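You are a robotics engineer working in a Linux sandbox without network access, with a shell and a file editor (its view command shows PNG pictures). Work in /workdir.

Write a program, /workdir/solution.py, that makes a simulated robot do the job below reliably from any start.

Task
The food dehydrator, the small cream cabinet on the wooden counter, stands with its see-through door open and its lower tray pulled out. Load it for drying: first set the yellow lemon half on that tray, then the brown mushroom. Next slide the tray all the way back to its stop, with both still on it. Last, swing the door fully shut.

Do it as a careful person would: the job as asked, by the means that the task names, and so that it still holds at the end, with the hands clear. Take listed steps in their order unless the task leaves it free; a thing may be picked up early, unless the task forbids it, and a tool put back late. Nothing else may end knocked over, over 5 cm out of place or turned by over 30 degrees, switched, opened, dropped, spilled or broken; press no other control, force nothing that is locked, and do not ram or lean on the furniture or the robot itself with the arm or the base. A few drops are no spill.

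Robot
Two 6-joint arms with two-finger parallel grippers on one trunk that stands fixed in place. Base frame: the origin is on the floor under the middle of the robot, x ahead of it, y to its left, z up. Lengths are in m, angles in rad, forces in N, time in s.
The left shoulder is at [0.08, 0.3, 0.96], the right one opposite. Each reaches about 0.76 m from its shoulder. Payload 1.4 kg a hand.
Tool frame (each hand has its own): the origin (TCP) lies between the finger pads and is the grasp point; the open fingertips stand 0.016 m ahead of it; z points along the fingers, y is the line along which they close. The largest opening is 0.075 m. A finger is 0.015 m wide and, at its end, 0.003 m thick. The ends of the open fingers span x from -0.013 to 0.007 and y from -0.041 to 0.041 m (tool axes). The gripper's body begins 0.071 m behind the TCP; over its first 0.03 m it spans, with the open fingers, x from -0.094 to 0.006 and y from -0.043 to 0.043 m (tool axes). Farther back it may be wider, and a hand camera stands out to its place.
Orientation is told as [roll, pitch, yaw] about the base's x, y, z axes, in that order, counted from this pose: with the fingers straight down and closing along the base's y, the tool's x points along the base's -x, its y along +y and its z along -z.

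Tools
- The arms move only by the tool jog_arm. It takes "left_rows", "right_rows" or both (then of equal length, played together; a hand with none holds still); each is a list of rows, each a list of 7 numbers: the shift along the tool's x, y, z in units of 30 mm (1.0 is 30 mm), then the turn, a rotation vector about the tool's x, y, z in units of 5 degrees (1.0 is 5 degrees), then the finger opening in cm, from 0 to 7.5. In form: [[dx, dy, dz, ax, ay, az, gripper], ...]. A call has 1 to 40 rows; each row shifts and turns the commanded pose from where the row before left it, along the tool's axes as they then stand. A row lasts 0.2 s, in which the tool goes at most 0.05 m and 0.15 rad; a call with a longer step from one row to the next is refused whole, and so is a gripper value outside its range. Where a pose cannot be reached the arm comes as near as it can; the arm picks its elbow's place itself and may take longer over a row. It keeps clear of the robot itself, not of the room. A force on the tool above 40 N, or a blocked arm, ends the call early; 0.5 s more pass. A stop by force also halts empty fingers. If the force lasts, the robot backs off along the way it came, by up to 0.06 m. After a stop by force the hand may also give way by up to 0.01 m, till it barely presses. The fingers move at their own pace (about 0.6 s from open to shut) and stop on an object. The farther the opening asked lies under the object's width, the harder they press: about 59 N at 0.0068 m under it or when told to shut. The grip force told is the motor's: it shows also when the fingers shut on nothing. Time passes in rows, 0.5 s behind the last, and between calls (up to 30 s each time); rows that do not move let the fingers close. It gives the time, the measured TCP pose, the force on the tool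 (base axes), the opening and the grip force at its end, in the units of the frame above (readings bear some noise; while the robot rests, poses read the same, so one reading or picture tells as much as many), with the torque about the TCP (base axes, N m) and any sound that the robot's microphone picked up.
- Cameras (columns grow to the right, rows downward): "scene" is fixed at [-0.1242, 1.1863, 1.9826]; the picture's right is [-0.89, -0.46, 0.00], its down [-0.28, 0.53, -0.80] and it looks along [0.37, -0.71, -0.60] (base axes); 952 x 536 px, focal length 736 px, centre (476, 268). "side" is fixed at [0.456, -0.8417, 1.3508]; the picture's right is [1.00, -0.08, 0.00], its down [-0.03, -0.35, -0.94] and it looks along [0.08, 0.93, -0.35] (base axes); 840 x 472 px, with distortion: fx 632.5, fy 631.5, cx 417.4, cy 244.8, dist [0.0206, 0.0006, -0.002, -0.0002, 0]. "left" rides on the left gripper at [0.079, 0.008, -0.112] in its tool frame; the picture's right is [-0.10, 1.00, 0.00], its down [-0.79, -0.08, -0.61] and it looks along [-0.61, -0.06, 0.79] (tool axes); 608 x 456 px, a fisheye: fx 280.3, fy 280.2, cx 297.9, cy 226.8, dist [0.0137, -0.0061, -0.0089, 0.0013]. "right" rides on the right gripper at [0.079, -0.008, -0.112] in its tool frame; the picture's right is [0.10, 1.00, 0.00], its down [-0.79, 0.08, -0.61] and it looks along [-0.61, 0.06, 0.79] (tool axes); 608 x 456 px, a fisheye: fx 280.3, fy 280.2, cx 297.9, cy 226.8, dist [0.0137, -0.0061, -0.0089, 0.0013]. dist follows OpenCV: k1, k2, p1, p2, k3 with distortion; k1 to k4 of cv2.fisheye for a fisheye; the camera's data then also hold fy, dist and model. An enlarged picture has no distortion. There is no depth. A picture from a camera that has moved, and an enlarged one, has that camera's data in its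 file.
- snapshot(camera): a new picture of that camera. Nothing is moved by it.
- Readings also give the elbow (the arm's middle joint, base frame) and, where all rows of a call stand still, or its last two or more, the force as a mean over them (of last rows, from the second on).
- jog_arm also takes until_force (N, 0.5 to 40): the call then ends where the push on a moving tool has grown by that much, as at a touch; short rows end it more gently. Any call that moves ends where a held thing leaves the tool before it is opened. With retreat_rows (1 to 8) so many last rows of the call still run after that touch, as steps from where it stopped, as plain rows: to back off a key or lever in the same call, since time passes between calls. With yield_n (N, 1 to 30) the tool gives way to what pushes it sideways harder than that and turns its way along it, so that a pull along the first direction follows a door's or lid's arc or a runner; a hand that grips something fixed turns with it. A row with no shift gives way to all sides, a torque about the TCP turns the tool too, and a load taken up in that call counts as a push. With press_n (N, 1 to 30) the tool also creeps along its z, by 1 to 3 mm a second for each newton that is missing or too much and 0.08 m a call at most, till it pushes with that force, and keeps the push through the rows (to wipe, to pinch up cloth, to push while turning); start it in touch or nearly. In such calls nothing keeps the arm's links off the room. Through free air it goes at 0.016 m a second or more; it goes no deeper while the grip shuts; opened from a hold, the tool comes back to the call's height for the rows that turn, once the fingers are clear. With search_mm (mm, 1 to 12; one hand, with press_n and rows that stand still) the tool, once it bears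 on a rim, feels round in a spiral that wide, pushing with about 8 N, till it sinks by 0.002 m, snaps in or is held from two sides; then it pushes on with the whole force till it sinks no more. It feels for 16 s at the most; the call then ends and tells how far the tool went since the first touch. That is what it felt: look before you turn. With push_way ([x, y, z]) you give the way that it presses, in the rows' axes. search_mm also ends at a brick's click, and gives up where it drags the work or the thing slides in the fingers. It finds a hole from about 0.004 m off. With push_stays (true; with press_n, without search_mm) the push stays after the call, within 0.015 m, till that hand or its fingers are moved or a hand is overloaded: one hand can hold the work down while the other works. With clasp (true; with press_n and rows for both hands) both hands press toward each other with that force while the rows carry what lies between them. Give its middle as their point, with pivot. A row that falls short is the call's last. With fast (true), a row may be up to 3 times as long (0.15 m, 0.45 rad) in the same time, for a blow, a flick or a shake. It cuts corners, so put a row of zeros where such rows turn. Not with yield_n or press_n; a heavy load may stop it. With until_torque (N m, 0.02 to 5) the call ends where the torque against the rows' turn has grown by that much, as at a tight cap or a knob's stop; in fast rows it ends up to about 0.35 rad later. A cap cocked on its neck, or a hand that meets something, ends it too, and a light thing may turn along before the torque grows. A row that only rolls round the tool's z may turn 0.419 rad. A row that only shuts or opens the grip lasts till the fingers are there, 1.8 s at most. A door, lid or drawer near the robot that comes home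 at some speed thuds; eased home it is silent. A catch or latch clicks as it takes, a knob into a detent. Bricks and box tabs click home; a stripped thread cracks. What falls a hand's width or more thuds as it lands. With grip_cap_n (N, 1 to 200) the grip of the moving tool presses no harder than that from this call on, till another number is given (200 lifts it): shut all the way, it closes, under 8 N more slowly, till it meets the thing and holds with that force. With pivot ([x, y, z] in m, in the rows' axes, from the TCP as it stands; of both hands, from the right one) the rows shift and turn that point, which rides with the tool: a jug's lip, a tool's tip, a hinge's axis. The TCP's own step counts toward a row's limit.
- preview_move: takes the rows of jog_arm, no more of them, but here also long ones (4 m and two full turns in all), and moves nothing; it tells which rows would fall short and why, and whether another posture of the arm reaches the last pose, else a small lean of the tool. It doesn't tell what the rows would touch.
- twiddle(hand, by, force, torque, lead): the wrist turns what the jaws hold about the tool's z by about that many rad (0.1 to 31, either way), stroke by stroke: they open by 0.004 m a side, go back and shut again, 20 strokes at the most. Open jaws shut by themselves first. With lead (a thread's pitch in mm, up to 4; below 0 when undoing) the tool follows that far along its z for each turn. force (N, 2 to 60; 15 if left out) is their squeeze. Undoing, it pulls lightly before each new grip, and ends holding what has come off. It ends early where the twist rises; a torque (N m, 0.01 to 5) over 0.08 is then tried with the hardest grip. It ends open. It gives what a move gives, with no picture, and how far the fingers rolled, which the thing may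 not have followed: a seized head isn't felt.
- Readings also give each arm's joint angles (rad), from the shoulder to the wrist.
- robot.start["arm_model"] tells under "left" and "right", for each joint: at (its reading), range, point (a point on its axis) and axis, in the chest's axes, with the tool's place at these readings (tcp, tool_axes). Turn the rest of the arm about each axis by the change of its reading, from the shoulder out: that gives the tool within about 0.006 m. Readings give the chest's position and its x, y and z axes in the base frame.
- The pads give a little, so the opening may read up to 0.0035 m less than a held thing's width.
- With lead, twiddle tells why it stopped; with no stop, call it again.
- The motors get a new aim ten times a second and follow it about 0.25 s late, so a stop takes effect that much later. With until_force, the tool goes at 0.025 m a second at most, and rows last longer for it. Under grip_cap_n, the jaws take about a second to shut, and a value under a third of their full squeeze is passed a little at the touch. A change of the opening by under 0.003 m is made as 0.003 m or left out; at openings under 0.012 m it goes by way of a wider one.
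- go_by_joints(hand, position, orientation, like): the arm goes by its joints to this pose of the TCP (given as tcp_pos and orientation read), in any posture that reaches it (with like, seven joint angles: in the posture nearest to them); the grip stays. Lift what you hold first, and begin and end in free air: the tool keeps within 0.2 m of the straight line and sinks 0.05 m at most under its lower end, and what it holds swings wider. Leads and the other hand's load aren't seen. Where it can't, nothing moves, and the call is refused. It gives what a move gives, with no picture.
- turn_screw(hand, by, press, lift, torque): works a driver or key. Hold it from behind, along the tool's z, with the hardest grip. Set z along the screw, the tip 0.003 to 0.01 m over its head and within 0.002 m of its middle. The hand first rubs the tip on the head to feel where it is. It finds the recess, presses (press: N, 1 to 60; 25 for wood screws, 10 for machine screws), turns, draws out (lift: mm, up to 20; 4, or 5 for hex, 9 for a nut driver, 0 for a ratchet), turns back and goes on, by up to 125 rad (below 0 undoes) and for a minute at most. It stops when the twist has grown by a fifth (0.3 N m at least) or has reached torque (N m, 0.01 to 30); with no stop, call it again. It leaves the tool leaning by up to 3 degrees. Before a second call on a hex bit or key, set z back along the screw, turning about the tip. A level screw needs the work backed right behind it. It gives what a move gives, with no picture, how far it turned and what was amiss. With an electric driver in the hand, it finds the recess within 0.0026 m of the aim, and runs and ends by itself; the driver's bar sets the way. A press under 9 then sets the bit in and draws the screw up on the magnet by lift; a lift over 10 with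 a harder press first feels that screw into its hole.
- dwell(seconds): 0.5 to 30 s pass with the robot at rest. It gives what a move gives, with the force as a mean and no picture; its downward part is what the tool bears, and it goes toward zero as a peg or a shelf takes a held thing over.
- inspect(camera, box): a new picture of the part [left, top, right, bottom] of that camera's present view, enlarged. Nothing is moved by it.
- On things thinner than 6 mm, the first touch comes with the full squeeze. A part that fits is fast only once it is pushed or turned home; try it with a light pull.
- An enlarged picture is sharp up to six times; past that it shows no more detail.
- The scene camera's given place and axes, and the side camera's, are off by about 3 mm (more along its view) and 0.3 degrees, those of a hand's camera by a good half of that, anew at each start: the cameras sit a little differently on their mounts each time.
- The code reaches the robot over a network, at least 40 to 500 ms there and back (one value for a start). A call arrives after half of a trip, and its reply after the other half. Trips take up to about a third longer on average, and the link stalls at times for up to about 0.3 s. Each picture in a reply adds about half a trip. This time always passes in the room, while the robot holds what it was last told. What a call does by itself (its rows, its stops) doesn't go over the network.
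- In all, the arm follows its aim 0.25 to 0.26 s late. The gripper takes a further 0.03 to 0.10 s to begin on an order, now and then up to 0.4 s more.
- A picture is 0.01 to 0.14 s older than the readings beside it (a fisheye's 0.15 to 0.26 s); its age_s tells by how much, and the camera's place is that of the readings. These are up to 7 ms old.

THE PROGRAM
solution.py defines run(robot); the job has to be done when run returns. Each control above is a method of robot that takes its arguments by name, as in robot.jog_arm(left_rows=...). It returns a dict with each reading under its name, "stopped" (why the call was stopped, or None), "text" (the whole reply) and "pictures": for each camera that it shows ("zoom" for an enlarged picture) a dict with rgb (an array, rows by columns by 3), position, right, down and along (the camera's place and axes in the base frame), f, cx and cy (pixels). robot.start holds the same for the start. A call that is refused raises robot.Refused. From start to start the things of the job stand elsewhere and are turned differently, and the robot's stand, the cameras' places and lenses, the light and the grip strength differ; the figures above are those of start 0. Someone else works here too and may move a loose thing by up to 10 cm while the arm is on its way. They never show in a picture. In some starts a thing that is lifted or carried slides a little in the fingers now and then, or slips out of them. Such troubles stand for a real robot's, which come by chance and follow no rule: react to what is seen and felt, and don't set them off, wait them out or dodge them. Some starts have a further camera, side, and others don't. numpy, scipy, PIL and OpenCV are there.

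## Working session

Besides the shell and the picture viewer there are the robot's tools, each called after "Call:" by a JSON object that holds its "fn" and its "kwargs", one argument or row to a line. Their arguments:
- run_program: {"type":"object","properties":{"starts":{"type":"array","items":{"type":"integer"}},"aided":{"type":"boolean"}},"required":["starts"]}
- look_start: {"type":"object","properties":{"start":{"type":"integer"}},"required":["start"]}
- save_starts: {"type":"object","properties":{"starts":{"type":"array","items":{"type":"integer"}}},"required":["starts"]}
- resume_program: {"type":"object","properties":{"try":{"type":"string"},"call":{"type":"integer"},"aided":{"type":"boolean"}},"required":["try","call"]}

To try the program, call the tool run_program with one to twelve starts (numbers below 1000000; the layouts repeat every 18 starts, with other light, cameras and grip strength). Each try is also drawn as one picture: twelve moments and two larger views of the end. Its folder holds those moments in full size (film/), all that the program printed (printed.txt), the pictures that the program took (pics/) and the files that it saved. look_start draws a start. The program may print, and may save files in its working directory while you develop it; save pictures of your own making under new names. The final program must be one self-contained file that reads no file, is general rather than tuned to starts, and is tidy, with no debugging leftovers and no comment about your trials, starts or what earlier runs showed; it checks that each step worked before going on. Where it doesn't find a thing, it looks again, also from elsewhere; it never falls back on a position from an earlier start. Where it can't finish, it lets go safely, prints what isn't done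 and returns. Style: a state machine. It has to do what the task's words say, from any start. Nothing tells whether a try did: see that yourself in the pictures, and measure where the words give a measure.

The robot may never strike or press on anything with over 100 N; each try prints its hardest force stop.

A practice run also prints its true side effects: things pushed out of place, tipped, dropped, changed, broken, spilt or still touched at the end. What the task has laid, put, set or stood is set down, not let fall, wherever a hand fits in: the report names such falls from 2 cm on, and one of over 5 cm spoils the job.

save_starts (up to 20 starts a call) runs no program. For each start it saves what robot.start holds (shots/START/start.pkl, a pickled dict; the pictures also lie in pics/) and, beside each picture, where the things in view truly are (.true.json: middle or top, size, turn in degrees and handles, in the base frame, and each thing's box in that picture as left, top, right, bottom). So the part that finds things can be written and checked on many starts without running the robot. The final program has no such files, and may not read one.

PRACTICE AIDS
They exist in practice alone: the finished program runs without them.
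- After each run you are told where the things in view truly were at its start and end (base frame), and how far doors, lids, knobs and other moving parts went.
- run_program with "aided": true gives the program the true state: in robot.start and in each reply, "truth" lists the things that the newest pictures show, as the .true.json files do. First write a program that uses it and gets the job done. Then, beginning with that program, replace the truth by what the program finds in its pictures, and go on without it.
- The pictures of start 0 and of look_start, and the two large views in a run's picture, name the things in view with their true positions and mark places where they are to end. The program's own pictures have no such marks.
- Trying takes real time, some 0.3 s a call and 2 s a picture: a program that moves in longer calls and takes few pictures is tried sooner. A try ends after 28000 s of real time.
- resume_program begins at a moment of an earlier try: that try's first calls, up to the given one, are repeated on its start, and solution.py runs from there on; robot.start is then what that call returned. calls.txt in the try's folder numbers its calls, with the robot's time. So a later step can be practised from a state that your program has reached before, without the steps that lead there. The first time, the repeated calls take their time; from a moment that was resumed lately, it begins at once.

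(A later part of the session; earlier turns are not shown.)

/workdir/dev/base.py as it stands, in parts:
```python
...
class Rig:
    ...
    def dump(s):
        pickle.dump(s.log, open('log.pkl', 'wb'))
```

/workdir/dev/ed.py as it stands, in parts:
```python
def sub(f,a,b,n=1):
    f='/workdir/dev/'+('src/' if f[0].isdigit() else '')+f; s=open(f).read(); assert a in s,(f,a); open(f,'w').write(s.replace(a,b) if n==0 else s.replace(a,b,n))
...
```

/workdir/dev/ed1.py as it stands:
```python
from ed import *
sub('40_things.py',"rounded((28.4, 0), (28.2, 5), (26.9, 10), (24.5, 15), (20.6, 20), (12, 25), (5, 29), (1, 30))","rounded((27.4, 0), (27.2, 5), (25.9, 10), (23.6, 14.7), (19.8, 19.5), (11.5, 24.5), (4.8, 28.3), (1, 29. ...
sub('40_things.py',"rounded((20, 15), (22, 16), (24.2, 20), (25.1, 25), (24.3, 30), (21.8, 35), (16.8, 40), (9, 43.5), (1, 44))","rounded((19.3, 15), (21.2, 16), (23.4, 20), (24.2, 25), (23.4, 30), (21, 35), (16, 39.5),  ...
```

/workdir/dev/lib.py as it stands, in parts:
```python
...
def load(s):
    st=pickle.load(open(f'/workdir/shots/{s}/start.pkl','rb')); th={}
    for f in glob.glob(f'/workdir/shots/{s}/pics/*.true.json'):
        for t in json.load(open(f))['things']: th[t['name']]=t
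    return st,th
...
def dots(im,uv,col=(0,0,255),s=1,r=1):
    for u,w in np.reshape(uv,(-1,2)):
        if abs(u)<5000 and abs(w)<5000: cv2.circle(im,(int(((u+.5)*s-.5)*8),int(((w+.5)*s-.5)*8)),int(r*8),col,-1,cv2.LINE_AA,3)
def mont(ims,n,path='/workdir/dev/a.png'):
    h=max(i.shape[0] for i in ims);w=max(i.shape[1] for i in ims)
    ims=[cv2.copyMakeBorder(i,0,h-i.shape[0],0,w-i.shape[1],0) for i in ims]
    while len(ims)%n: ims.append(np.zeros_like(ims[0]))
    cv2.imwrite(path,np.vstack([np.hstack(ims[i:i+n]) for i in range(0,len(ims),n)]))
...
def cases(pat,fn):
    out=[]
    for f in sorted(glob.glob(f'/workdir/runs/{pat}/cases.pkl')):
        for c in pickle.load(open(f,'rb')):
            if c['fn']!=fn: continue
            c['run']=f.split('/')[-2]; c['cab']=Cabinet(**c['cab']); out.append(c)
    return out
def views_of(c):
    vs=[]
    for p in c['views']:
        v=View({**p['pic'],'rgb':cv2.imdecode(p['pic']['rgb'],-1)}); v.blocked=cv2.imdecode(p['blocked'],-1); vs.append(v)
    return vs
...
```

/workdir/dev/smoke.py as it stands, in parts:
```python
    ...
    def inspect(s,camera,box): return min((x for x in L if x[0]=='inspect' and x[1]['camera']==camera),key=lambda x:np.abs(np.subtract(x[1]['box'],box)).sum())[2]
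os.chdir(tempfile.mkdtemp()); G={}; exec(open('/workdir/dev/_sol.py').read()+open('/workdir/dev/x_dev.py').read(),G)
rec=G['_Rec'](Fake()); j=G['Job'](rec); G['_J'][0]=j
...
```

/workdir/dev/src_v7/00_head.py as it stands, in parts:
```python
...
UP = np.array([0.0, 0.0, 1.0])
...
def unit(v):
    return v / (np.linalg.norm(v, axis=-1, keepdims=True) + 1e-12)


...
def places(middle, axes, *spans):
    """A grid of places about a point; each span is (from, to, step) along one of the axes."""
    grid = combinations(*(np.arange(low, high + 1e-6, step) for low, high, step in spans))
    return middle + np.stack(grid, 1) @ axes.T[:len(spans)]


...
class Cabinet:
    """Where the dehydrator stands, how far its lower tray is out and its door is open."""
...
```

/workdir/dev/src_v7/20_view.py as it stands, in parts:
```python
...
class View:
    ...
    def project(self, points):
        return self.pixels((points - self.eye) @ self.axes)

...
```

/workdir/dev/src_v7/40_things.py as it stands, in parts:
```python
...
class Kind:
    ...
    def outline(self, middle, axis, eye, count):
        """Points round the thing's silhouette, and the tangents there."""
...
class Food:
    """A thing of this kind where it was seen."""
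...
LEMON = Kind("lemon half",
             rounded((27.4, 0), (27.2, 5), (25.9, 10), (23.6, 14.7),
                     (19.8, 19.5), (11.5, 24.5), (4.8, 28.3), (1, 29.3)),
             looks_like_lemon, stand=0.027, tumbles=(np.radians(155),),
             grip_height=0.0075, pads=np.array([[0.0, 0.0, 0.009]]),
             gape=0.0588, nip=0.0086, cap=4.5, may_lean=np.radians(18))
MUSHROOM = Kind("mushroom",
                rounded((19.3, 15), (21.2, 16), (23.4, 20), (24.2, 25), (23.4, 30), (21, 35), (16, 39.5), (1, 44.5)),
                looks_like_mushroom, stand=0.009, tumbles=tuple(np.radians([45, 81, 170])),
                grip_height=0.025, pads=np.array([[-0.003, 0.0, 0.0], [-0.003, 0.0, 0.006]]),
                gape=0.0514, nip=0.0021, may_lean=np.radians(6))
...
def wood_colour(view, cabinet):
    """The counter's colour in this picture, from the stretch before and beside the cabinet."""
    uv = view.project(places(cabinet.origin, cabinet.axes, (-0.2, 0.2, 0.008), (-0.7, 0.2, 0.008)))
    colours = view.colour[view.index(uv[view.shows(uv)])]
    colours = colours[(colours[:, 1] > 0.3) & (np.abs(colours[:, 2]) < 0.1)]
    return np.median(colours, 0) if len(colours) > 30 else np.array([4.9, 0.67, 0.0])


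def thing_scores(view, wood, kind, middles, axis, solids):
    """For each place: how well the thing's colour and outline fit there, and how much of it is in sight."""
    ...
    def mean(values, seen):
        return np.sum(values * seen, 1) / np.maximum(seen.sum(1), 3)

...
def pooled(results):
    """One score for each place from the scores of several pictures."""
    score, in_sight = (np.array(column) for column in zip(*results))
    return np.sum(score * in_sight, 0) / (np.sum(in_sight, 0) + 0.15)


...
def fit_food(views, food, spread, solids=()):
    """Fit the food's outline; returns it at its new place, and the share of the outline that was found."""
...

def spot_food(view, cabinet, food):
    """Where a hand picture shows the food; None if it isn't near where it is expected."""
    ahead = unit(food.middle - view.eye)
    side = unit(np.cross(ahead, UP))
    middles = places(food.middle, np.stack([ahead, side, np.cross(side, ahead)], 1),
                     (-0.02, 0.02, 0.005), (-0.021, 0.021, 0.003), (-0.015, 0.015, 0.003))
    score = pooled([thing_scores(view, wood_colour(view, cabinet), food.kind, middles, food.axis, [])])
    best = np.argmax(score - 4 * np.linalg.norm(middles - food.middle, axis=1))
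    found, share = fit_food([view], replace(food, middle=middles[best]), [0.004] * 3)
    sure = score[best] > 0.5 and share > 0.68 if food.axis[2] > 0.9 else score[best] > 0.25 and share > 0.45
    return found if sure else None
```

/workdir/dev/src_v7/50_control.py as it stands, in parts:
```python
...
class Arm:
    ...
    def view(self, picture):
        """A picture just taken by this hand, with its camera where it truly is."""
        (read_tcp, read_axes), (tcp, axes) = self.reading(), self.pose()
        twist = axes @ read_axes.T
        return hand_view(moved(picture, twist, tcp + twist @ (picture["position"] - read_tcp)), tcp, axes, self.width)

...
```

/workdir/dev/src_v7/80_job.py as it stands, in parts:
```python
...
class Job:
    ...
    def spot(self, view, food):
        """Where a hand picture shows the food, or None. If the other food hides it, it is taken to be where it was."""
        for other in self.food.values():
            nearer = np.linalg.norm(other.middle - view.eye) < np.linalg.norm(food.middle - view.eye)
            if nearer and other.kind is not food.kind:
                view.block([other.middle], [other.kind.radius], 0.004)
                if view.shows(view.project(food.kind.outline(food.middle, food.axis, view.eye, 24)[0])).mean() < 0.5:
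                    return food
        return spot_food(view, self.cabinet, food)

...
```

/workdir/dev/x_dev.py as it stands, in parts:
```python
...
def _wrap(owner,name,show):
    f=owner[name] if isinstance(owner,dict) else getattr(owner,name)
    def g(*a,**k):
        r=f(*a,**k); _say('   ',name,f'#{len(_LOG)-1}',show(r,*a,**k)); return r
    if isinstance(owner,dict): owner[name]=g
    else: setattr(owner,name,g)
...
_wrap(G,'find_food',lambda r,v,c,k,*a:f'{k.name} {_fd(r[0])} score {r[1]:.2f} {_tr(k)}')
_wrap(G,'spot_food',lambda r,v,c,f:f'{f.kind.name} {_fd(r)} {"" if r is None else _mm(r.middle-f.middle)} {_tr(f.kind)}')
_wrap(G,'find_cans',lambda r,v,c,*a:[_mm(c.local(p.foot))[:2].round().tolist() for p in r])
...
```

View /tmp/m.png

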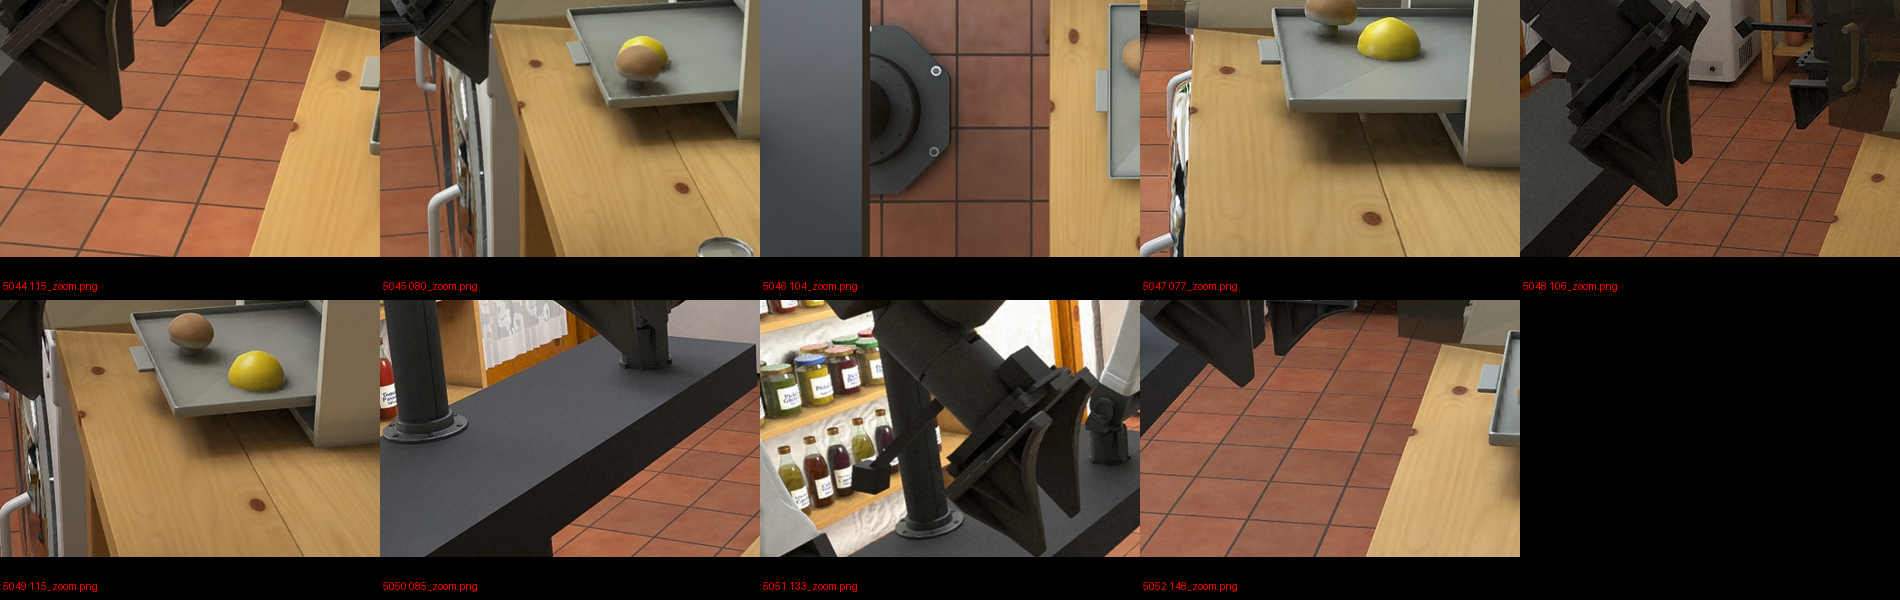

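```bash
cd /workdir/dev; python3 - <<'EOF'
import pickle
L=pickle.load(open('/workdir/runs/068_start5038/log.pkl','rb'))
for i in range(17,26):
    n,k,r=L[i]; T={t['name']:t for t in r.get('truth') or []}
    print(i,n,T.get('lower dehydrator tray',{}).get('now'),T.get('mushroom',{}).get('centre'))
EOF
cat mk_replay.py | head -20
```

```text
17 jog_arm 0.1557 [0.68, -0.1, 0.966]
18 jog_arm 0.1479 [0.688, -0.1, 0.966]
19 snapshot 0.1479 [0.688, -0.1, 0.966]
20 jog_arm 0.1355 [0.7, -0.1, 0.966]
21 snapshot 0.1355 [0.7, -0.1, 0.966]
22 jog_arm 0.0742 [0.762, -0.1, 0.966]
23 snapshot 0.0742 [0.762, -0.1, 0.966]
24 jog_arm 0.0024 [0.833, -0.1, 0.966]
25 snapshot 0.0024 [0.833, -0.1, 0.966]
import pickle,sys,json
run,a,b=sys.argv[1],int(sys.argv[2]),int(sys.argv[3])
L=pickle.load(open(f'/workdir/runs/{run}/log.pkl','rb'))
calls=[(i,L[i][1]) for i in range(a+1,b+1) if L[i][0]=='jog_arm']
open('/workdir/solution.py','w').write(f'''CALLS={calls!r}
def show(robot,tag):
    r=robot.snapshot(camera="right")
    T={{t["name"]:t for t in r["truth"]}}
    m=T.get("mushroom",{{}}); l=T.get("lemon half",{{}})
    print(tag,m.get("centre"),m.get("tilt"),m.get("turn"),l.get("centre"),T.get("lower dehydrator tray",{{}}).get("now"))
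def run(robot):
    show(robot,"start")
    for i,k in CALLS:
        r=robot.jog_arm(**k); show(robot,f"{{i}} {{len(k['right_rows'])}}")
''')
```

```bash
cd /workdir/dev; cat > mk_replay2.py <<'EOF'
import pickle,sys
run,a,b=sys.argv[1],int(sys.argv[2]),int(sys.argv[3])
L=pickle.load(open(f'/workdir/runs/{run}/log.pkl','rb'))
calls=[(i,L[i][0],L[i][1]) for i in range(a+1,b+1)]
open('/workdir/solution.py','w').write(f'''CALLS={calls!r}
def run(robot):
    out=open('tip.txt','w')
    for i,n,k in CALLS:
        r=getattr(robot,n)(**k)
        T={{t["name"]:t for t in r.get("truth") or []}}; m=T.get("mushroom",{{}})
        print(i,n,len(k.get('right_rows',[])),r.get('time'),m.get("centre"),m.get("tilt"),m.get('yaw'),T.get("lower dehydrator tray",{{}}).get("now"),r.get('heard'),file=out,flush=True)
''')
EOF
python3 mk_replay2.py 067_start5037 56 82; sed -n 54,62p ../runs/067_start5037/calls.txt
```

```text
54 115.4 s jog_arm
55 117.4 s jog_arm
56 123.2 s jog_arm
57 123.3 s snapshot
58 124.1 s inspect
59 129.6 s jog_arm
60 137.2 s jog_arm
61 137.3 s snapshot
62 139.9 s jog_arm
```

Call:
{"fn": "resume_program", "kwargs": {
  "try": "067_start5037",
  "call": 56,
  "aided": true
}}

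```text
start 5037: the program ran to its end; ended at 183 s after 26 calls; force stops 0; side effects: none; picture: runs/071_start5037/film.png
truly, at the start (base frame, m): lemon half middle [0.683, -0.169, 0.915], turned -145.0 degrees; lower dehydrator tray mesh top [0.69, 0.03, 0.943], turned -90.0 degrees; mushroom middle [0.649, -0.305, 0.922], turned -5.0 degrees; lower dehydrator tray middle [0.687, 0.03, 0.943], slid to 0.16 (shut 0.0, open 0.17); dehydrator door middle [0.576, 0.211, 1.0], turned to 108.0 degrees (shut 0.0, open 110.0); empty ginger ale can middle [0.6, -0.387, 0.944], turned -90.0 degrees; tumble dryer start button middle [0.501, 0.415, 0.76], slid to -0.0 (shut 0.0, open 0.002); empty lemonade can middle [0.61, -0.472, 0.944], turned -90.0 degrees; tumble dryer power button middle [0.501, 0.52, 0.76], slid to -0.0 (shut 0.0, open 0.002); rechargeable battery middle [0.68, -0.602, 0.907], turned -90.0 degrees; tumble dryer program dial middle [0.493, 0.675, 0.776], turned to 0.0 degrees (shut 0.0, open 315.0); rechargeable battery middle [0.692, -0.642, 0.907], turned -81.0 degrees
truly, at the end (base frame, m): lemon half middle [0.804, 0.06, 0.959], turned -126.0 degrees; lower dehydrator tray mesh top [0.85, 0.03, 0.943], turned -90.0 degrees; mushroom middle [0.788, -0.067, 0.967], turned 73.0 degrees; lower dehydrator tray middle [0.847, 0.03, 0.943], slid to 0.0 (shut 0.0, open 0.17); dehydrator door middle [0.576, 0.211, 1.0], turned to 108.0 degrees (shut 0.0, open 110.0); dehydrator dial middle [0.709, -0.06, 1.13], turned to 0.0 degrees (shut 0.0, open 180.0); upper dehydrator tray middle [0.847, 0.03, 1.018], slid to 0.0 (shut 0.0, open 0.17); food dehydrator middle [0.85, 0.03, 1.03], turned -90.0 degrees; tumble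 dryer power button middle [0.501, 0.52, 0.76], slid to -0.0 (shut 0.0, open 0.002); empty ginger ale can middle [0.6, -0.387, 0.944], turned -90.0 degrees; food dehydrator cord middle [1.049, -0.112, 0.933]; tumble dryer program dial middle [0.493, 0.675, 0.776], turned to 0.0 degrees (shut 0.0, open 315.0); empty lemonade can middle [0.61, -0.472, 0.944], turned -90.0 degrees
truly, parts that move: lower dehydrator tray slides from 0 (shut) to 170 (open) mm: 160 at the start, -0 to 160 on the way, 0 at the end; dehydrator door turns from 0 (shut) to 110 (open) degrees: 108 at the start, 108 to 108 on the way, 108 at the end; tumble dryer start button slides from 0 (shut) to 2 (open) mm: -0 at the start, -0 to -0 on the way, -0 at the end; tumble dryer power button slides from 0 (shut) to 2 (open) mm: -0 at the start, -0 to -0 on the way, -0 at the end; tumble dryer program dial turns from 0 (shut) to 315 (open) degrees: 0 at the start, 0 to 0 on the way, 0 at the end; dehydrator dial turns from 0 (shut) to 180 (open) degrees: 0 at the start, 0 to 0 on the way, 0 at the end; upper dehydrator tray slides from 0 (shut) to 170 (open) mm: 0 at the start, 0 to 0 on the way, 0 at the end; can crusher lever turns from 0 (shut) to 104 (open) degrees: -0 at the start, -0 to -0 on the way, -0 at the end
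```

```bash
cd /workdir; cat $(ls -d runs/*_start5037 | tail -1)/tip.txt
```

```text
57 snapshot 0 None [0.596, -0.064, 0.966] 0 59.0 0.1599 None
58 inspect 0 None [0.596, -0.064, 0.966] 0 59.0 0.1599 None
59 jog_arm 2 125.1 [0.596, -0.064, 0.966] 0 59.0 0.1599 None
60 jog_arm 21 129.9 [0.596, -0.064, 0.966] 0 59.0 0.1599 None
61 snapshot 0 None [0.596, -0.064, 0.966] 0 59.0 0.1599 None
62 jog_arm 5 131.7 [0.596, -0.064, 0.966] 0 59.0 0.1599 None
63 jog_arm 4 133.1 [0.596, -0.064, 0.966] 0 59.0 0.1599 None
64 jog_arm 40 141.8 [0.596, -0.064, 0.966] 0 59.0 0.1599 None
65 jog_arm 25 147.4 [0.63, -0.067, 0.967] 81 73.0 0.1575 None
66 jog_arm 5 149.0 [0.642, -0.067, 0.967] 81 73.0 0.1458 None
67 jog_arm 21 153.8 [0.702, -0.067, 0.967] 81 73.0 0.0862 None
68 jog_arm 25 159.4 [0.773, -0.067, 0.967] 81 73.0 0.0144 None
69 jog_arm 8 161.6 [0.776, -0.067, 0.967] 81 73.0 0.0118 None
70 jog_arm 5 163.2 [0.778, -0.067, 0.967] 81 73.0 0.0098 None
71 jog_arm 5 164.9 [0.779, -0.067, 0.967] 81 73.0 0.0089 None
72 jog_arm 5 166.5 [0.78, -0.067, 0.967] 81 73.0 0.0079 None
73 jog_arm 5 168.1 [0.781, -0.067, 0.967] 81 73.0 0.0069 None
74 jog_arm 5 169.7 [0.782, -0.067, 0.967] 81 73.0 0.0055 None
75 jog_arm 5 171.3 [0.784, -0.067, 0.967] 81 73.0 0.0043 None
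76 jog_arm 5 173.0 [0.785, -0.067, 0.967] 81 73.0 0.003 None
77 jog_arm 5 174.6 [0.788, -0.067, 0.967] 81 73.0 0.0002 thud
78 jog_arm 5 176.2 [0.788, -0.067, 0.967] 81 73.0 -0.0 None
79 jog_arm 5 177.8 [0.788, -0.067, 0.967] 81 73.0 -0.0 None
80 jog_arm 5 179.4 [0.788, -0.067, 0.967] 81 73.0 -0.0 None
81 jog_arm 7 181.5 [0.788, -0.067, 0.967] 81 73.0 0.0 None
82 jog_arm 2 182.5 [0.788, -0.067, 0.967] 81 73.0 0.0 None
```

```bash
cd /workdir/dev; cat > t_place.py <<'EOF'
import glob,re,sys,numpy as np
num=lambda s:np.array([float(x) for x in re.findall(r'-?\d+\.?\d*',s)])
rows=[]
for f in sorted(glob.glob('/workdir/runs/*/dev.txt')):
    if int(f.split('/')[-2][:3])<22: continue
    L=open(f).read().split('\n')
    for i,l in enumerate(L):
        if l.startswith('set_down') and 'spot_food' in ' '.join(L[i+1:i+4]):
            spot=num(re.search(r'spot (\[.*?\])',l)[1]); held=num(re.search(r'held (\[.*?\])',l)[1])
            s=next(x for x in L[i+1:i+4] if 'spot_food' in x); kind='mushroom' if 'mushroom' in s else 'lemon half'
            br=re.findall(r'\[.*?\]',s.split('true')[0]); d=num(br[1]) if len(br)>1 else None
            g=next((x for x in L[i:i+25] if 'find_food' in x and kind in x),None)
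            if g is None or any('BLOCKED' in x for x in L[i:i+9]): continue
            at=num(re.findall(r'\[.*?\]',g)[0]); tilt=re.search(r'tilt (\d+)',g)[1]
            rows.append((kind,f.split('/')[-2],d,at[:2]-spot[:2],tilt,held))
for kind in ('lemon half','mushroom'):
    R=[r for r in rows if r[0]==kind]
    print(kind,len(R),'unseen',sum(r[2] is None for r in R),'miss pct',np.percentile([np.linalg.norm(r[3]) for r in R],[50,75,90,95,100]).round(1))
    for r in R:
        if np.linalg.norm(r[3])>9 or (r[2] is not None and np.linalg.norm(r[2])>8): print('  ',r[1],'sighting shift',r[2],'miss',r[3].round(0),'tilt',r[4],'held',r[5])
EOF
python3 t_place.py; grep -n "def cases" -A14 lib.py
```

```text
lemon half 76 unseen 3 miss pct [ 4.1  5.5  7.8  9.7 12.7]
   022_start110 sighting shift [-2.4 -1.3 -0.1] miss [5. 8.] tilt 0 held [-3.9  1.2  7.6]
   023_start124 sighting shift [-1.5 -1.2  0.1] miss [9. 6.] tilt 0 held [-3.4 -1.1  5. ]
   025_start128 sighting shift [ 1. -2.  0.] miss [ 2. 11.] tilt 0 held [-3.4  1.1  4.5]
   045_start173 sighting shift [-0.5  1.   0.5] miss [9. 5.] tilt 0 held [-1.1  0.1  0.7]
   045_start174 sighting shift [ 3.4  2.9 -8.6] miss [-2. -2.] tilt 0 held [-2.7 -2.   5.6]
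   063_start5030 sighting shift [ 0.7 -3.1  0.1] miss [10.  8.] tilt 0 held [-2.2  1.8  4.1]
mushroom 74 unseen 30 miss pct [ 4.8  7.4 15.4 18.2 28.5]
   022_start111 sighting shift [13.8 -0.9  3.8] miss [-13.   3.] tilt 0 held [-8.3 -0.3  0.5]
   023_start109 sighting shift [7.6 5.3 0.2] miss [-7. -0.] tilt 0 held [-8.6 -0.5 -1.2]
   023_start117 sighting shift [9.1 6.5 2.8] miss [-18.  -9.] tilt 0 held [-8.8 -0.   3.9]
   025_start128 sighting shift None miss [12. 12.] tilt 0 held [-2.2 -3.9 -6.7]
   025_start134 sighting shift [8.3 4.5 2.7] miss [-8. -4.] tilt 0 held [-5.6 -0.7 -0.6]
   026_start145 sighting shift None miss [-13.  -1.] tilt 0 held [-7.9  0.1  0. ]
   026_start152 sighting shift [14.7  6.6  2.7] miss [-13.  -6.] tilt 0 held [-5.  -1.  -0.9]
   026_start159 sighting shift [19.9 11.9  3.9] miss [-23. -10.] tilt 0 held [-8.6  2.   2. ]
   044_start162 sighting shift [9.5 4.  1.8] miss [-9. -4.] tilt 0 held [-4.5  0.7  1.3]
   044_start165 sighting shift [14.8  4.2  2.8] miss [-14.  -8.] tilt 0 held [-6.6  1.7  2.2]
   044_start168 sighting shift None miss [-14.  -6.] tilt 0 held [-19.2  -0.5   4.2]
   045_start170 sighting shift [8.2 3.3 2.6] miss [-6. -2.] tilt 0 held [-5.5  0.2  2.6]
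   045_start173 sighting shift [14.4  4.   6.4] miss [-17.  -1.] tilt 0 held [-10.9   0.    4.3]
   045_start174 sighting shift None miss [-8. -5.] tilt 0 held [-11.6  -0.8   7. ]
   045_start177 sighting shift [-0.  -3.6  2.3] miss [11.  6.] tilt 0 held [-11.    1.4   6.7]
   049_start179 sighting shift [ 9.6  1.8 -0.8] miss [-0. -3.] tilt 0 held [-5.2  2.5  5.4]
   049_start182 sighting shift None miss [-14.  -5.] tilt 45 held [-8.   2.7 -4. ]
   063_start5030 sighting shift [8.7 5.  0.2] miss [-7. -5.] tilt 0 held [-7.6  0.3 -2.5]
   067_start5031 sighting shift [-7.8 -3.2 -1.3] miss [4. 7.] tilt 0 held [-3.7  1.4 -4.3]
   067_start5037 sighting shift [19.5 11.4  4.4] miss [-26. -11.] tilt 0 held [-10.8   1.6   6.7]
   069_start5036 sighting shift [18.5  9.7  2.5] miss [-18.  -9.] tilt 0 held [-5.6  0.5 -0.5]
44:def cases(pat,fn):
45-    out=[]
46-    for f in sorted(glob.glob(f'/workdir/runs/{pat}/cases.pkl')):
47-        for c in pickle.load(open(f,'rb')):
48-            if c['fn']!=fn: continue
49-            c['run']=f.split('/')[-2]; c['cab']=Cabinet(**c['cab']); out.append(c)
50-    return out
51-def views_of(c):
52-    vs=[]
53-    for p in c['views']:
54-        v=View({**p['pic'],'rgb':cv2.imdecode(p['pic']['rgb'],-1)}); v.blocked=cv2.imdecode(p['blocked'],-1); vs.append(v)
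55-    return vs
56-def true_food(c,kind):
57-    t=c['truth'].get(kind.name); h=c['truth'].get('dehydrator door')
58-    return Food(kind,c['cab'].point(np.array(t['centre'])+[0,0,kind.middle-kind.height/2]-(np.array(h['pivot'])-HINGE)),UP)
```

```bash
cd /workdir/dev; cat > t_held.py <<'EOF'
from lib import *
ims=[]
for run in ['067_start5037','069_start5036','026_start159','044_start165','045_start173','022_start111','067_start5038','067_start5042']:
    c=[c for c in cases(run,'spot_food') if c['held'] and c['kind']=='mushroom'][-1]
    v=views_of(c)[0]; f=Food(MUSHROOM,c['middle'],c['axis']); g=spot_food(v,c['cab'],f)
    im=cv2.resize(v.picture['rgb'][:,:,::-1].copy(),None,fx=3,fy=3,interpolation=cv2.INTER_CUBIC)
    dots(im,v.project(MUSHROOM.outline(f.middle,f.axis,v.eye,40)[0]),(0,255,0),3,1.5)
    if g: dots(im,v.project(MUSHROOM.outline(g.middle,g.axis,v.eye,40)[0]),(0,0,255),3,1.5)
    u,w=(v.project(f.middle)*3).astype(int); ims.append(im[w-200:w+200,u-225:u+225][::-1,::-1].copy())
    print(run,wood_colour(v,c['cab']),None if g is None else ((g.middle-f.middle)*1000).round(1))
mont(ims,4,'/tmp/m.png')
EOF
python3 t_held.py
```

```text
067_start5037 [ 4.9888  0.7537 -0.0014] [19.5 11.4  4.4]
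069_start5036 [4.7296 0.7096 0.0047] [18.5  9.7  2.5]
026_start159 [4.8568 0.7678 0.0098] [19.9 11.9  3.9]
044_start165 [4.8465 0.6814 0.011 ] [14.8  4.2  2.8]
045_start173 [4.6392 0.8083 0.008 ] [14.4  4.   6.4]
022_start111 [ 4.7349  0.6389 -0.01  ] [13.8 -0.9  3.8]
067_start5038 [ 4.9768  0.6855 -0.0036] None
067_start5042 [4.7578 0.6751 0.0461] None
```

View /tmp/m.png

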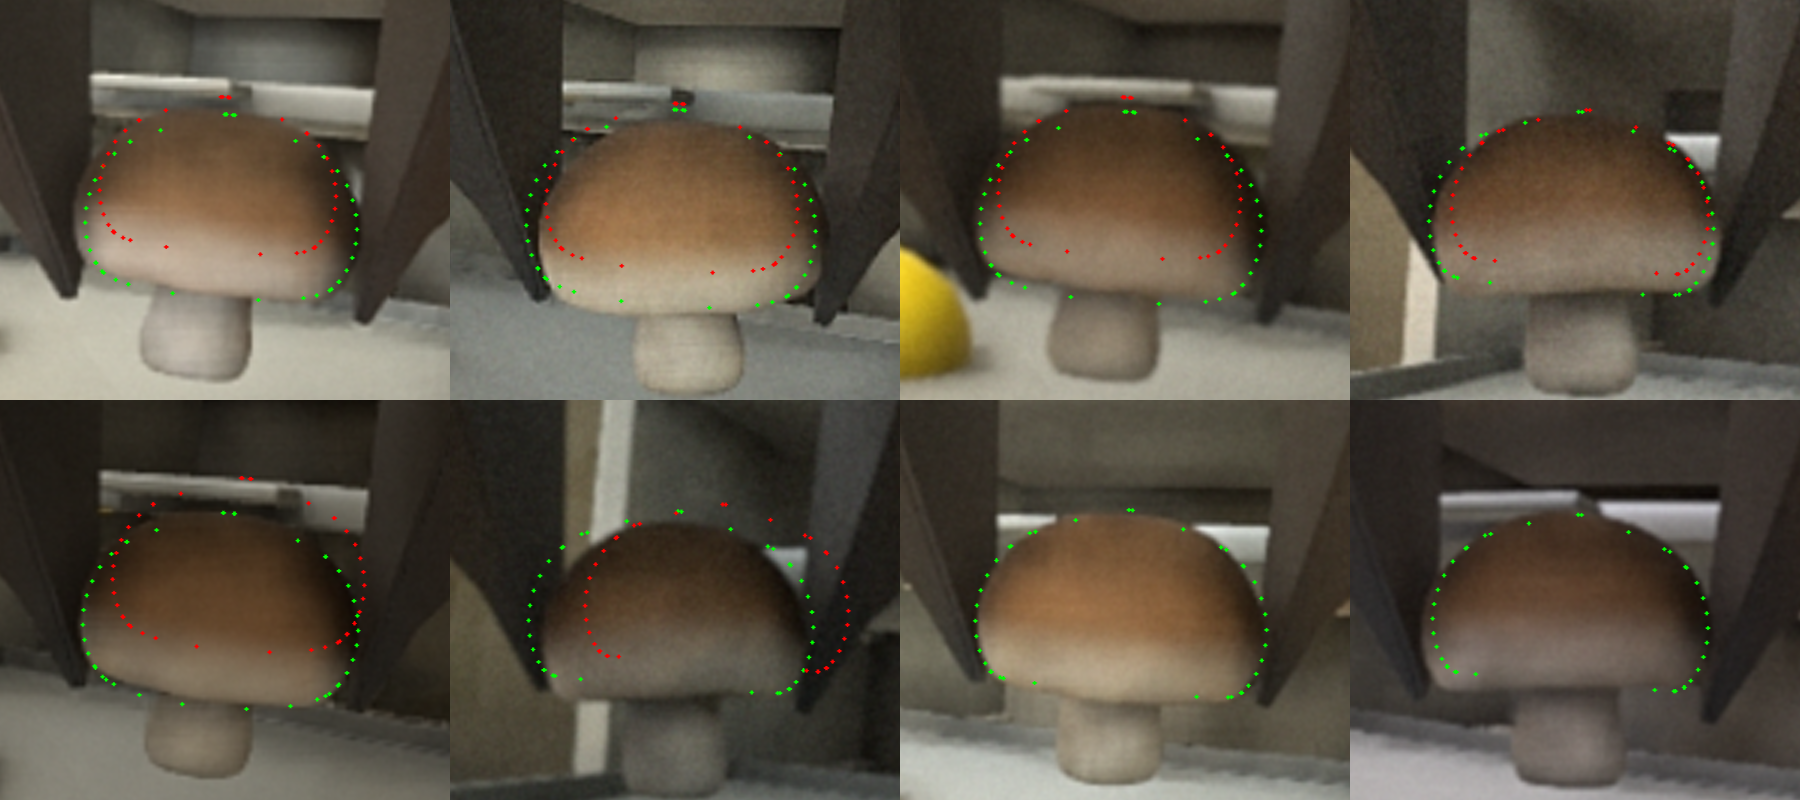

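```bash
cd /workdir/dev; cat > t_held2.py <<'EOF'
from lib import *
import re
num=lambda s:np.array([float(x) for x in re.findall(r'-?\d+\.?\d*',s)])
K={'mushroom':MUSHROOM,'lemon half':LEMON}
data=[]
for f in sorted(glob.glob('/workdir/runs/*/dev.txt')):
    run=f.split('/')[-2]
    if int(run[:3])<22 or not os.path.exists(f.replace('dev.txt','cases.pkl')): continue
    L=open(f).read().split('\n'); C=None
    for i,l in enumerate(L):
        if l.startswith('set_down') and 'spot_food' in ' '.join(L[i+1:i+4]):
            spot=num(re.search(r'spot (\[.*?\])',l)[1])
            s=next(x for x in L[i+1:i+4] if 'spot_food' in x); kind='mushroom' if 'mushroom' in s else 'lemon half'
            n=int(re.search(r'#(\d+)',s)[1])
            br=re.findall(r'\[.*?\]',s.split('true')[0]); d=num(br[1]) if len(br)>1 else np.zeros(3)
            g=next((x for x in L[i:i+25] if 'find_food' in x and kind in x),None)
            if g is None or any('BLOCKED' in x for x in L[i:i+9]) or 'tilt 0 ' not in g: continue
            at=num(re.findall(r'\[.*?\]',g)[0])
            C=C or cases(run,'spot_food')
            k=[j for j,c in enumerate(C) if c['n']==n]
            if not k or not C[k[0]-1]['held']: continue
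            a,b=C[k[0]-1],C[k[0]]
            for c in (a,b): c.pop('truth')
            true=b['middle']+d/1000; true[:2]+=(at-spot)[:2]/1000
            data.append((run,kind,a,b,true))
pickle.dump([(r,k,{**a,'cab':vars(a['cab'])},{**b,'cab':vars(b['cab'])},t) for r,k,a,b,t in data],open('/tmp/held.pkl','wb')); print(len(data))
EOF
python3 t_held2.py
cat > t_held3.py <<'EOF'
from lib import *
K={'mushroom':MUSHROOM,'lemon half':LEMON}
def spot2(view,cabinet,food,depth,pen,least):
    ahead = unit(food.middle - view.eye); side = unit(np.cross(ahead, UP))
    middles = places(food.middle, np.stack([ahead, side, np.cross(side, ahead)], 1),(-depth, depth, 0.005), (-0.021, 0.021, 0.003), (-0.015, 0.015, 0.003))
    score = pooled([thing_scores(view, wood_colour(view, cabinet), food.kind, middles, food.axis, [])])
    best = np.argmax(score - pen * np.linalg.norm(middles - food.middle, axis=1))
    found, share = fit_food([view], replace(food, middle=middles[best]), [0.004] * 3)
    sure = score[best] > least and share > 0.68 if food.axis[2] > 0.9 else score[best] > 0.25 and share > 0.45
    return found if sure else None
V={'now':(0.02,4,0.5),'d0':(0,4,0.5),'d5':(0.005,4,0.5),'p25':(0.02,25,0.5),'p40':(0.02,40,0.5),'d0p25':(0,25,0.5),'d0p25l':(0,25,0.3),'none':None}
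res={(v,k):[] for v in V for k in K}
for run,kind,a,b,true in pickle.load(open('/tmp/held.pkl','rb')):
    va,vb=views_of(a)[0],views_of(b)[0]
    for name,p in V.items():
        m=(a['middle']-a['pose'][0])@a['pose'][1]; m0=m; seen=0
        for c,v in ((a,va),(b,vb)):
            tcp,axes=c['pose']; f=Food(K[kind],tcp+axes@m,c['axis'])
            g=p and spot2(v,Cabinet(**c['cab']),f,*p)
            if g: m=(g.middle-tcp)@axes; seen+=1
        e=(tcp+axes@m-true)*1000
        res[name,kind].append((np.linalg.norm(e[:2]),(axes@(m-m0))[2]*1000,seen,run))
for (name,kind),R in res.items():
    e=np.array([r[0] for r in R]); z=np.array([r[1] for r in R])
    print(f'{kind[:5]} {name:7s} xy',np.percentile(e,[50,75,90,95,100]).round(1),'dz',np.percentile(z,[0,5,25,50,75,95,100]).round(1),'seen',np.mean([r[2] for r in R]).round(2),R[np.argmax(e)][3])
EOF
time python3 t_held3.py
```

```text
139
mushr now     xy [ 4.8  7.3 15.6 18.4 28.5] dz [-3.2 -1.9 -0.7  0.   1.5  4.4  8.1] seen 1.19 067_start5037
lemon now     xy [ 4.1  5.4  7.4  9.2 12.7] dz [-8.9 -5.  -2.3 -0.7 -0.1  0.8  2.1] seen 1.94 063_start5030
mushr d0      xy [ 4.3  5.9  8.8 10.8 15.6] dz [-3.5 -2.5 -1.   0.   1.5  5.3  7.1] seen 1.39 044_start168
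lemon d0      xy [ 4.2  5.5  7.4  9.2 12.7] dz [-7.6 -4.8 -2.3 -0.7 -0.1  0.8  2.1] seen 1.96 063_start5030
mushr d5      xy [ 4.1  5.6  7.9 11.8 16.7] dz [-3.2 -1.7 -0.7  0.   1.2  5.3  7.1] seen 1.32 025_start128
lemon d5      xy [ 4.1  5.4  7.4  9.2 12.7] dz [-8.9 -5.  -2.3 -0.7 -0.1  0.8  2.1] seen 1.94 063_start5030
mushr p25     xy [ 3.8  5.2  7.4 10.  14.4] dz [-3.2 -2.6 -1.3 -0.1  0.7  3.2  4.8] seen 1.36 025_start128
lemon p25     xy [ 4.1  5.5  7.3  8.6 11.2] dz [-7.6 -4.8 -2.1 -0.7 -0.1  0.8  2.1] seen 1.93 023_start124
mushr p40     xy [ 3.7  5.1  7.4 10.1 14.6] dz [-3.2 -2.6 -1.3 -0.4  0.   2.4  3.2] seen 1.35 025_start128
lemon p40     xy [ 4.2  5.5  7.3  8.6 11.2] dz [-6.7 -5.6 -2.1 -0.7 -0.1  0.8  2.1] seen 1.94 023_start124
mushr d0p25   xy [ 3.8  5.2  7.4 10.  14.4] dz [-3.2 -2.6 -1.3 -0.1  0.7  3.2  4.8] seen 1.36 025_start128
lemon d0p25   xy [ 4.1  5.5  7.3  8.6 11.2] dz [-7.6 -4.8 -2.1 -0.7 -0.1  0.8  2.1] seen 1.93 023_start124
mushr d0p25l  xy [ 3.8  5.1  7.4 10.  14.4] dz [-3.2 -2.5 -1.2 -0.1  0.7  3.2  4.8] seen 1.39 025_start128
lemon d0p25l  xy [ 4.1  5.5  7.3  8.6 11.2] dz [-7.6 -4.8 -2.1 -0.7 -0.1  0.8  2.1] seen 1.93 023_start124
mushr none    xy [ 2.9  5.1  6.6  9.9 15.7] dz [0. 0. 0. 0. 0. 0. 0.] seen 0.0 044_start168
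lemon none    xy [3.6 5.1 6.8 7.8 9.2] dz [0. 0. 0. 0. 0. 0. 0.] seen 0.0 045_start177
real	0m48.057s
user	0m48.706s
sys	0m0.648s
```

```bash
cd /workdir/dev; python3 - <<'EOF'
from ed import *
sub('40_things.py','''def spot_food(view, cabinet, food):
    """Where a hand picture shows the food; None if it isn't near where it is expected."""
''','''def spot_food(view, cabinet, food, held):
    """Where a hand picture shows the food; None if it isn't near where it is expected, which it must be when held."""
''')
sub('40_things.py','score - 4 * np.linalg.norm(middles - food.middle, axis=1)','score - (25 if held else 4) * np.linalg.norm(middles - food.middle, axis=1)')
sub('40_things.py','''; None if it isn't near where it is expected, which it must be when held."""''','''; None if it isn't near where it is expected (nearer, if it is held)."""''')
sub('80_job.py','return spot_food(view, self.cabinet, food)','return spot_food(view, self.cabinet, food, held=self.load is not None)')
sub('x_dev.py',"_wrap(G,'spot_food',lambda r,v,c,f:","_wrap(G,'spot_food',lambda r,v,c,f,**k:")
EOF
python3 mk_replay2.py 067_start5042 53 72
```

```text
(no output)
```

Call:
{"fn": "resume_program", "kwargs": {
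  "try": "067_start5042",
  "call": 53,
  "aided": true
}}

```text
start 5042: the program ran to its end; ended at 177 s after 19 calls; force stops 0; side effects: none; picture: runs/072_start5042/film.png
truly, at the start (base frame, m): lemon half middle [0.646, -0.318, 0.915], turned 23.0 degrees; lower dehydrator tray mesh top [0.69, 0.03, 0.943], turned -90.0 degrees; mushroom middle [0.523, -0.403, 0.922], turned 171.0 degrees; lower dehydrator tray middle [0.687, 0.03, 0.943], slid to 0.16 (shut 0.0, open 0.17); dehydrator door middle [0.576, 0.211, 1.0], turned to 108.0 degrees (shut 0.0, open 110.0); tumble dryer start button middle [0.501, 0.415, 0.76], slid to -0.0 (shut 0.0, open 0.002); empty ginger ale can middle [0.6, -0.475, 0.944], turned -90.0 degrees; tumble dryer power button middle [0.501, 0.52, 0.76], slid to -0.0 (shut 0.0, open 0.002); empty lemonade can middle [0.61, -0.56, 0.944], turned -90.0 degrees; tumble dryer program dial middle [0.493, 0.675, 0.776], turned to 0.0 degrees (shut 0.0, open 315.0)
truly, at the end (base frame, m): lemon half middle [0.805, 0.062, 0.959], turned 57.0 degrees; lower dehydrator tray mesh top [0.85, 0.03, 0.943], turned -90.0 degrees; mushroom middle [0.812, -0.034, 0.966], turned -153.0 degrees; lower dehydrator tray middle [0.847, 0.03, 0.943], slid to 0.0 (shut 0.0, open 0.17); dehydrator door middle [0.576, 0.211, 1.0], turned to 108.0 degrees (shut 0.0, open 110.0); dehydrator dial middle [0.709, -0.06, 1.13], turned to 0.0 degrees (shut 0.0, open 180.0); upper dehydrator tray middle [0.847, 0.03, 1.018], slid to 0.0 (shut 0.0, open 0.17); food dehydrator middle [0.85, 0.03, 1.03], turned -90.0 degrees; tumble dryer power button middle [0.501, 0.52, 0.76], slid to -0.0 (shut 0.0, open 0.002); food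 dehydrator cord middle [1.049, -0.112, 0.933]; tumble dryer program dial middle [0.493, 0.675, 0.776], turned to 0.0 degrees (shut 0.0, open 315.0); empty ginger ale can middle [0.6, -0.475, 0.944], turned -90.0 degrees
truly, parts that move: lower dehydrator tray slides from 0 (shut) to 170 (open) mm: 160 at the start, -0 to 160 on the way, 0 at the end; dehydrator door turns from 0 (shut) to 110 (open) degrees: 108 at the start, 108 to 108 on the way, 108 at the end; tumble dryer start button slides from 0 (shut) to 2 (open) mm: -0 at the start, -0 to -0 on the way, -0 at the end; tumble dryer power button slides from 0 (shut) to 2 (open) mm: -0 at the start, -0 to -0 on the way, -0 at the end; tumble dryer program dial turns from 0 (shut) to 315 (open) degrees: 0 at the start, 0 to 0 on the way, 0 at the end; dehydrator dial turns from 0 (shut) to 180 (open) degrees: 0 at the start, 0 to 0 on the way, 0 at the end; upper dehydrator tray slides from 0 (shut) to 170 (open) mm: 0 at the start, 0 to 0 on the way, 0 at the end; charger switch turns from -7 (shut) to 7 (open) degrees: -7 at the start, -7 to -7 on the way, -7 at the end
```

```bash
cd /workdir; cat $(ls -d runs/*_start5042 | tail -1)/tip.txt; cd dev; python3 mk_replay2.py 067_start5038 57 76
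```

```text
54 snapshot 0 None [0.652, -0.034, 0.966] 0 -153.0 0.1599 None
55 inspect 0 None [0.652, -0.034, 0.966] 0 -153.0 0.1599 None
56 jog_arm 2 129.4 [0.652, -0.034, 0.966] 0 -153.0 0.1599 None
57 jog_arm 21 134.2 [0.652, -0.034, 0.966] 0 -153.0 0.1599 None
58 snapshot 0 None [0.652, -0.034, 0.966] 0 -153.0 0.1599 None
59 jog_arm 6 136.3 [0.652, -0.034, 0.966] 0 -153.0 0.1599 None
60 jog_arm 4 137.7 [0.652, -0.034, 0.966] 0 -153.0 0.1599 None
61 jog_arm 40 146.3 [0.657, -0.034, 0.966] 0 -153.0 0.1553 None
62 jog_arm 25 151.9 [0.664, -0.034, 0.966] 0 -153.0 0.1479 None
63 jog_arm 5 153.6 [0.677, -0.034, 0.966] 0 -153.0 0.1357 None
64 jog_arm 21 158.4 [0.737, -0.034, 0.966] 0 -153.0 0.0749 None
65 jog_arm 25 164.0 [0.808, -0.034, 0.966] 0 -153.0 0.004 None
66 jog_arm 8 166.2 [0.81, -0.034, 0.966] 0 -153.0 0.0023 None
67 jog_arm 5 167.9 [0.811, -0.034, 0.966] 0 -153.0 0.0009 thud
68 jog_arm 5 169.5 [0.812, -0.034, 0.966] 0 -153.0 -0.0 None
69 jog_arm 5 171.1 [0.812, -0.034, 0.966] 0 -153.0 -0.0 None
70 jog_arm 5 172.8 [0.812, -0.034, 0.966] 0 -153.0 -0.0 None
71 jog_arm 7 174.8 [0.812, -0.034, 0.966] 0 -153.0 0.0 None
72 jog_arm 2 176.6 [0.812, -0.034, 0.966] 0 -153.0 0.0 None
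```

Call:
{"fn": "resume_program", "kwargs": {
  "try": "067_start5038",
  "call": 57,
  "aided": true
}}

```text
start 5038: the program ran to its end; ended at 184 s after 19 calls; force stops 0; side effects: none; picture: runs/073_start5038/film.png
truly, at the start (base frame, m): lemon half middle [0.594, -0.238, 0.915], turned -14.0 degrees; lower dehydrator tray mesh top [0.74, -0.02, 0.943], turned -90.0 degrees; mushroom middle [0.624, -0.394, 0.922], turned -92.0 degrees; lower dehydrator tray middle [0.737, -0.02, 0.943], slid to 0.16 (shut 0.0, open 0.17); dehydrator door middle [0.626, 0.161, 1.0], turned to 108.0 degrees (shut 0.0, open 110.0); tumble dryer start button middle [0.551, 0.365, 0.76], slid to -0.0 (shut 0.0, open 0.002); tumble dryer power button middle [0.551, 0.47, 0.76], slid to -0.0 (shut 0.0, open 0.002); empty ginger ale can middle [0.65, -0.522, 0.944], turned -90.0 degrees; tumble dryer program dial middle [0.543, 0.625, 0.776], turned to 0.0 degrees (shut 0.0, open 315.0); empty lemonade can middle [0.66, -0.607, 0.944], turned -90.0 degrees
truly, at the end (base frame, m): lemon half middle [0.852, -0.009, 0.959], turned 4.0 degrees; lower dehydrator tray mesh top [0.9, -0.02, 0.943], turned -90.0 degrees; mushroom middle [0.828, -0.116, 0.964], turned -62.0 degrees; lower dehydrator tray middle [0.897, -0.02, 0.943], slid to 0.0 (shut 0.0, open 0.17); dehydrator door middle [0.626, 0.161, 1.0], turned to 108.0 degrees (shut 0.0, open 110.0); dehydrator dial middle [0.759, -0.11, 1.13], turned to 0.0 degrees (shut 0.0, open 180.0); upper dehydrator tray middle [0.897, -0.02, 1.018], slid to 0.0 (shut 0.0, open 0.17); tumble dryer start button middle [0.551, 0.365, 0.76], slid to -0.0 (shut 0.0, open 0.002); food dehydrator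 middle [0.9, -0.02, 1.03], turned -90.0 degrees; tumble dryer power button middle [0.551, 0.47, 0.76], slid to -0.0 (shut 0.0, open 0.002); tumble dryer program dial middle [0.543, 0.625, 0.776], turned to 0.0 degrees (shut 0.0, open 315.0); food dehydrator cord middle [1.099, -0.162, 0.933]; empty ginger ale can middle [0.65, -0.522, 0.944], turned -90.0 degrees
truly, parts that move: lower dehydrator tray slides from 0 (shut) to 170 (open) mm: 160 at the start, -0 to 160 on the way, 0 at the end; dehydrator door turns from 0 (shut) to 110 (open) degrees: 108 at the start, 108 to 108 on the way, 108 at the end; tumble dryer start button slides from 0 (shut) to 2 (open) mm: -0 at the start, -0 to -0 on the way, -0 at the end; tumble dryer power button slides from 0 (shut) to 2 (open) mm: -0 at the start, -0 to -0 on the way, -0 at the end; tumble dryer program dial turns from 0 (shut) to 315 (open) degrees: 0 at the start, 0 to 0 on the way, 0 at the end; dehydrator dial turns from 0 (shut) to 180 (open) degrees: 0 at the start, 0 to 0 on the way, 0 at the end; upper dehydrator tray slides from 0 (shut) to 170 (open) mm: 0 at the start, 0 to 0 on the way, 0 at the end; clothes peg jaw turns from 0 (shut) to 14 (open) degrees: -0 at the start, -0 to -0 on the way, -0 at the end
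```

```bash
cd /workdir; cat $(ls -d runs/*_start5038 | tail -1)/tip.txt
```

```text
58 snapshot 0 None [0.676, -0.1, 0.966] 0 -63.0 0.1599 None
59 inspect 0 None [0.676, -0.1, 0.966] 0 -63.0 0.1599 None
60 jog_arm 2 134.7 [0.676, -0.1, 0.966] 0 -63.0 0.1599 None
61 jog_arm 21 139.7 [0.676, -0.1, 0.966] 0 -63.0 0.1599 None
62 snapshot 0 None [0.676, -0.1, 0.966] 0 -63.0 0.1599 None
63 jog_arm 6 142.0 [0.676, -0.1, 0.966] 0 -63.0 0.1599 None
64 jog_arm 4 143.6 [0.676, -0.1, 0.966] 0 -63.0 0.1599 None
65 jog_arm 40 152.4 [0.68, -0.1, 0.966] 0 -63.0 0.1561 None
66 jog_arm 24 157.9 [0.686, -0.1, 0.966] 0 -63.0 0.1502 None
67 jog_arm 5 159.7 [0.698, -0.1, 0.966] 0 -63.0 0.1374 None
68 jog_arm 21 164.7 [0.759, -0.1, 0.966] 0 -63.0 0.0768 None
69 jog_arm 25 170.4 [0.829, -0.1, 0.966] 0 -63.0 0.0065 None
70 jog_arm 8 172.8 [0.832, -0.1, 0.966] 0 -63.0 0.0039 None
71 jog_arm 5 174.6 [0.834, -0.1, 0.966] 0 -63.0 0.0022 None
72 jog_arm 5 176.3 [0.836, -0.1, 0.966] 0 -63.0 0.0002 thud
73 jog_arm 5 178.1 [0.83, -0.119, 0.966] 50 -62.0 -0.0 None
74 jog_arm 5 179.9 [0.828, -0.116, 0.964] 45 -62.0 -0.0 None
75 jog_arm 7 182.1 [0.828, -0.116, 0.964] 45 -62.0 0.0 None
76 jog_arm 2 183.6 [0.828, -0.116, 0.964] 45 -62.0 0.0 None
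```

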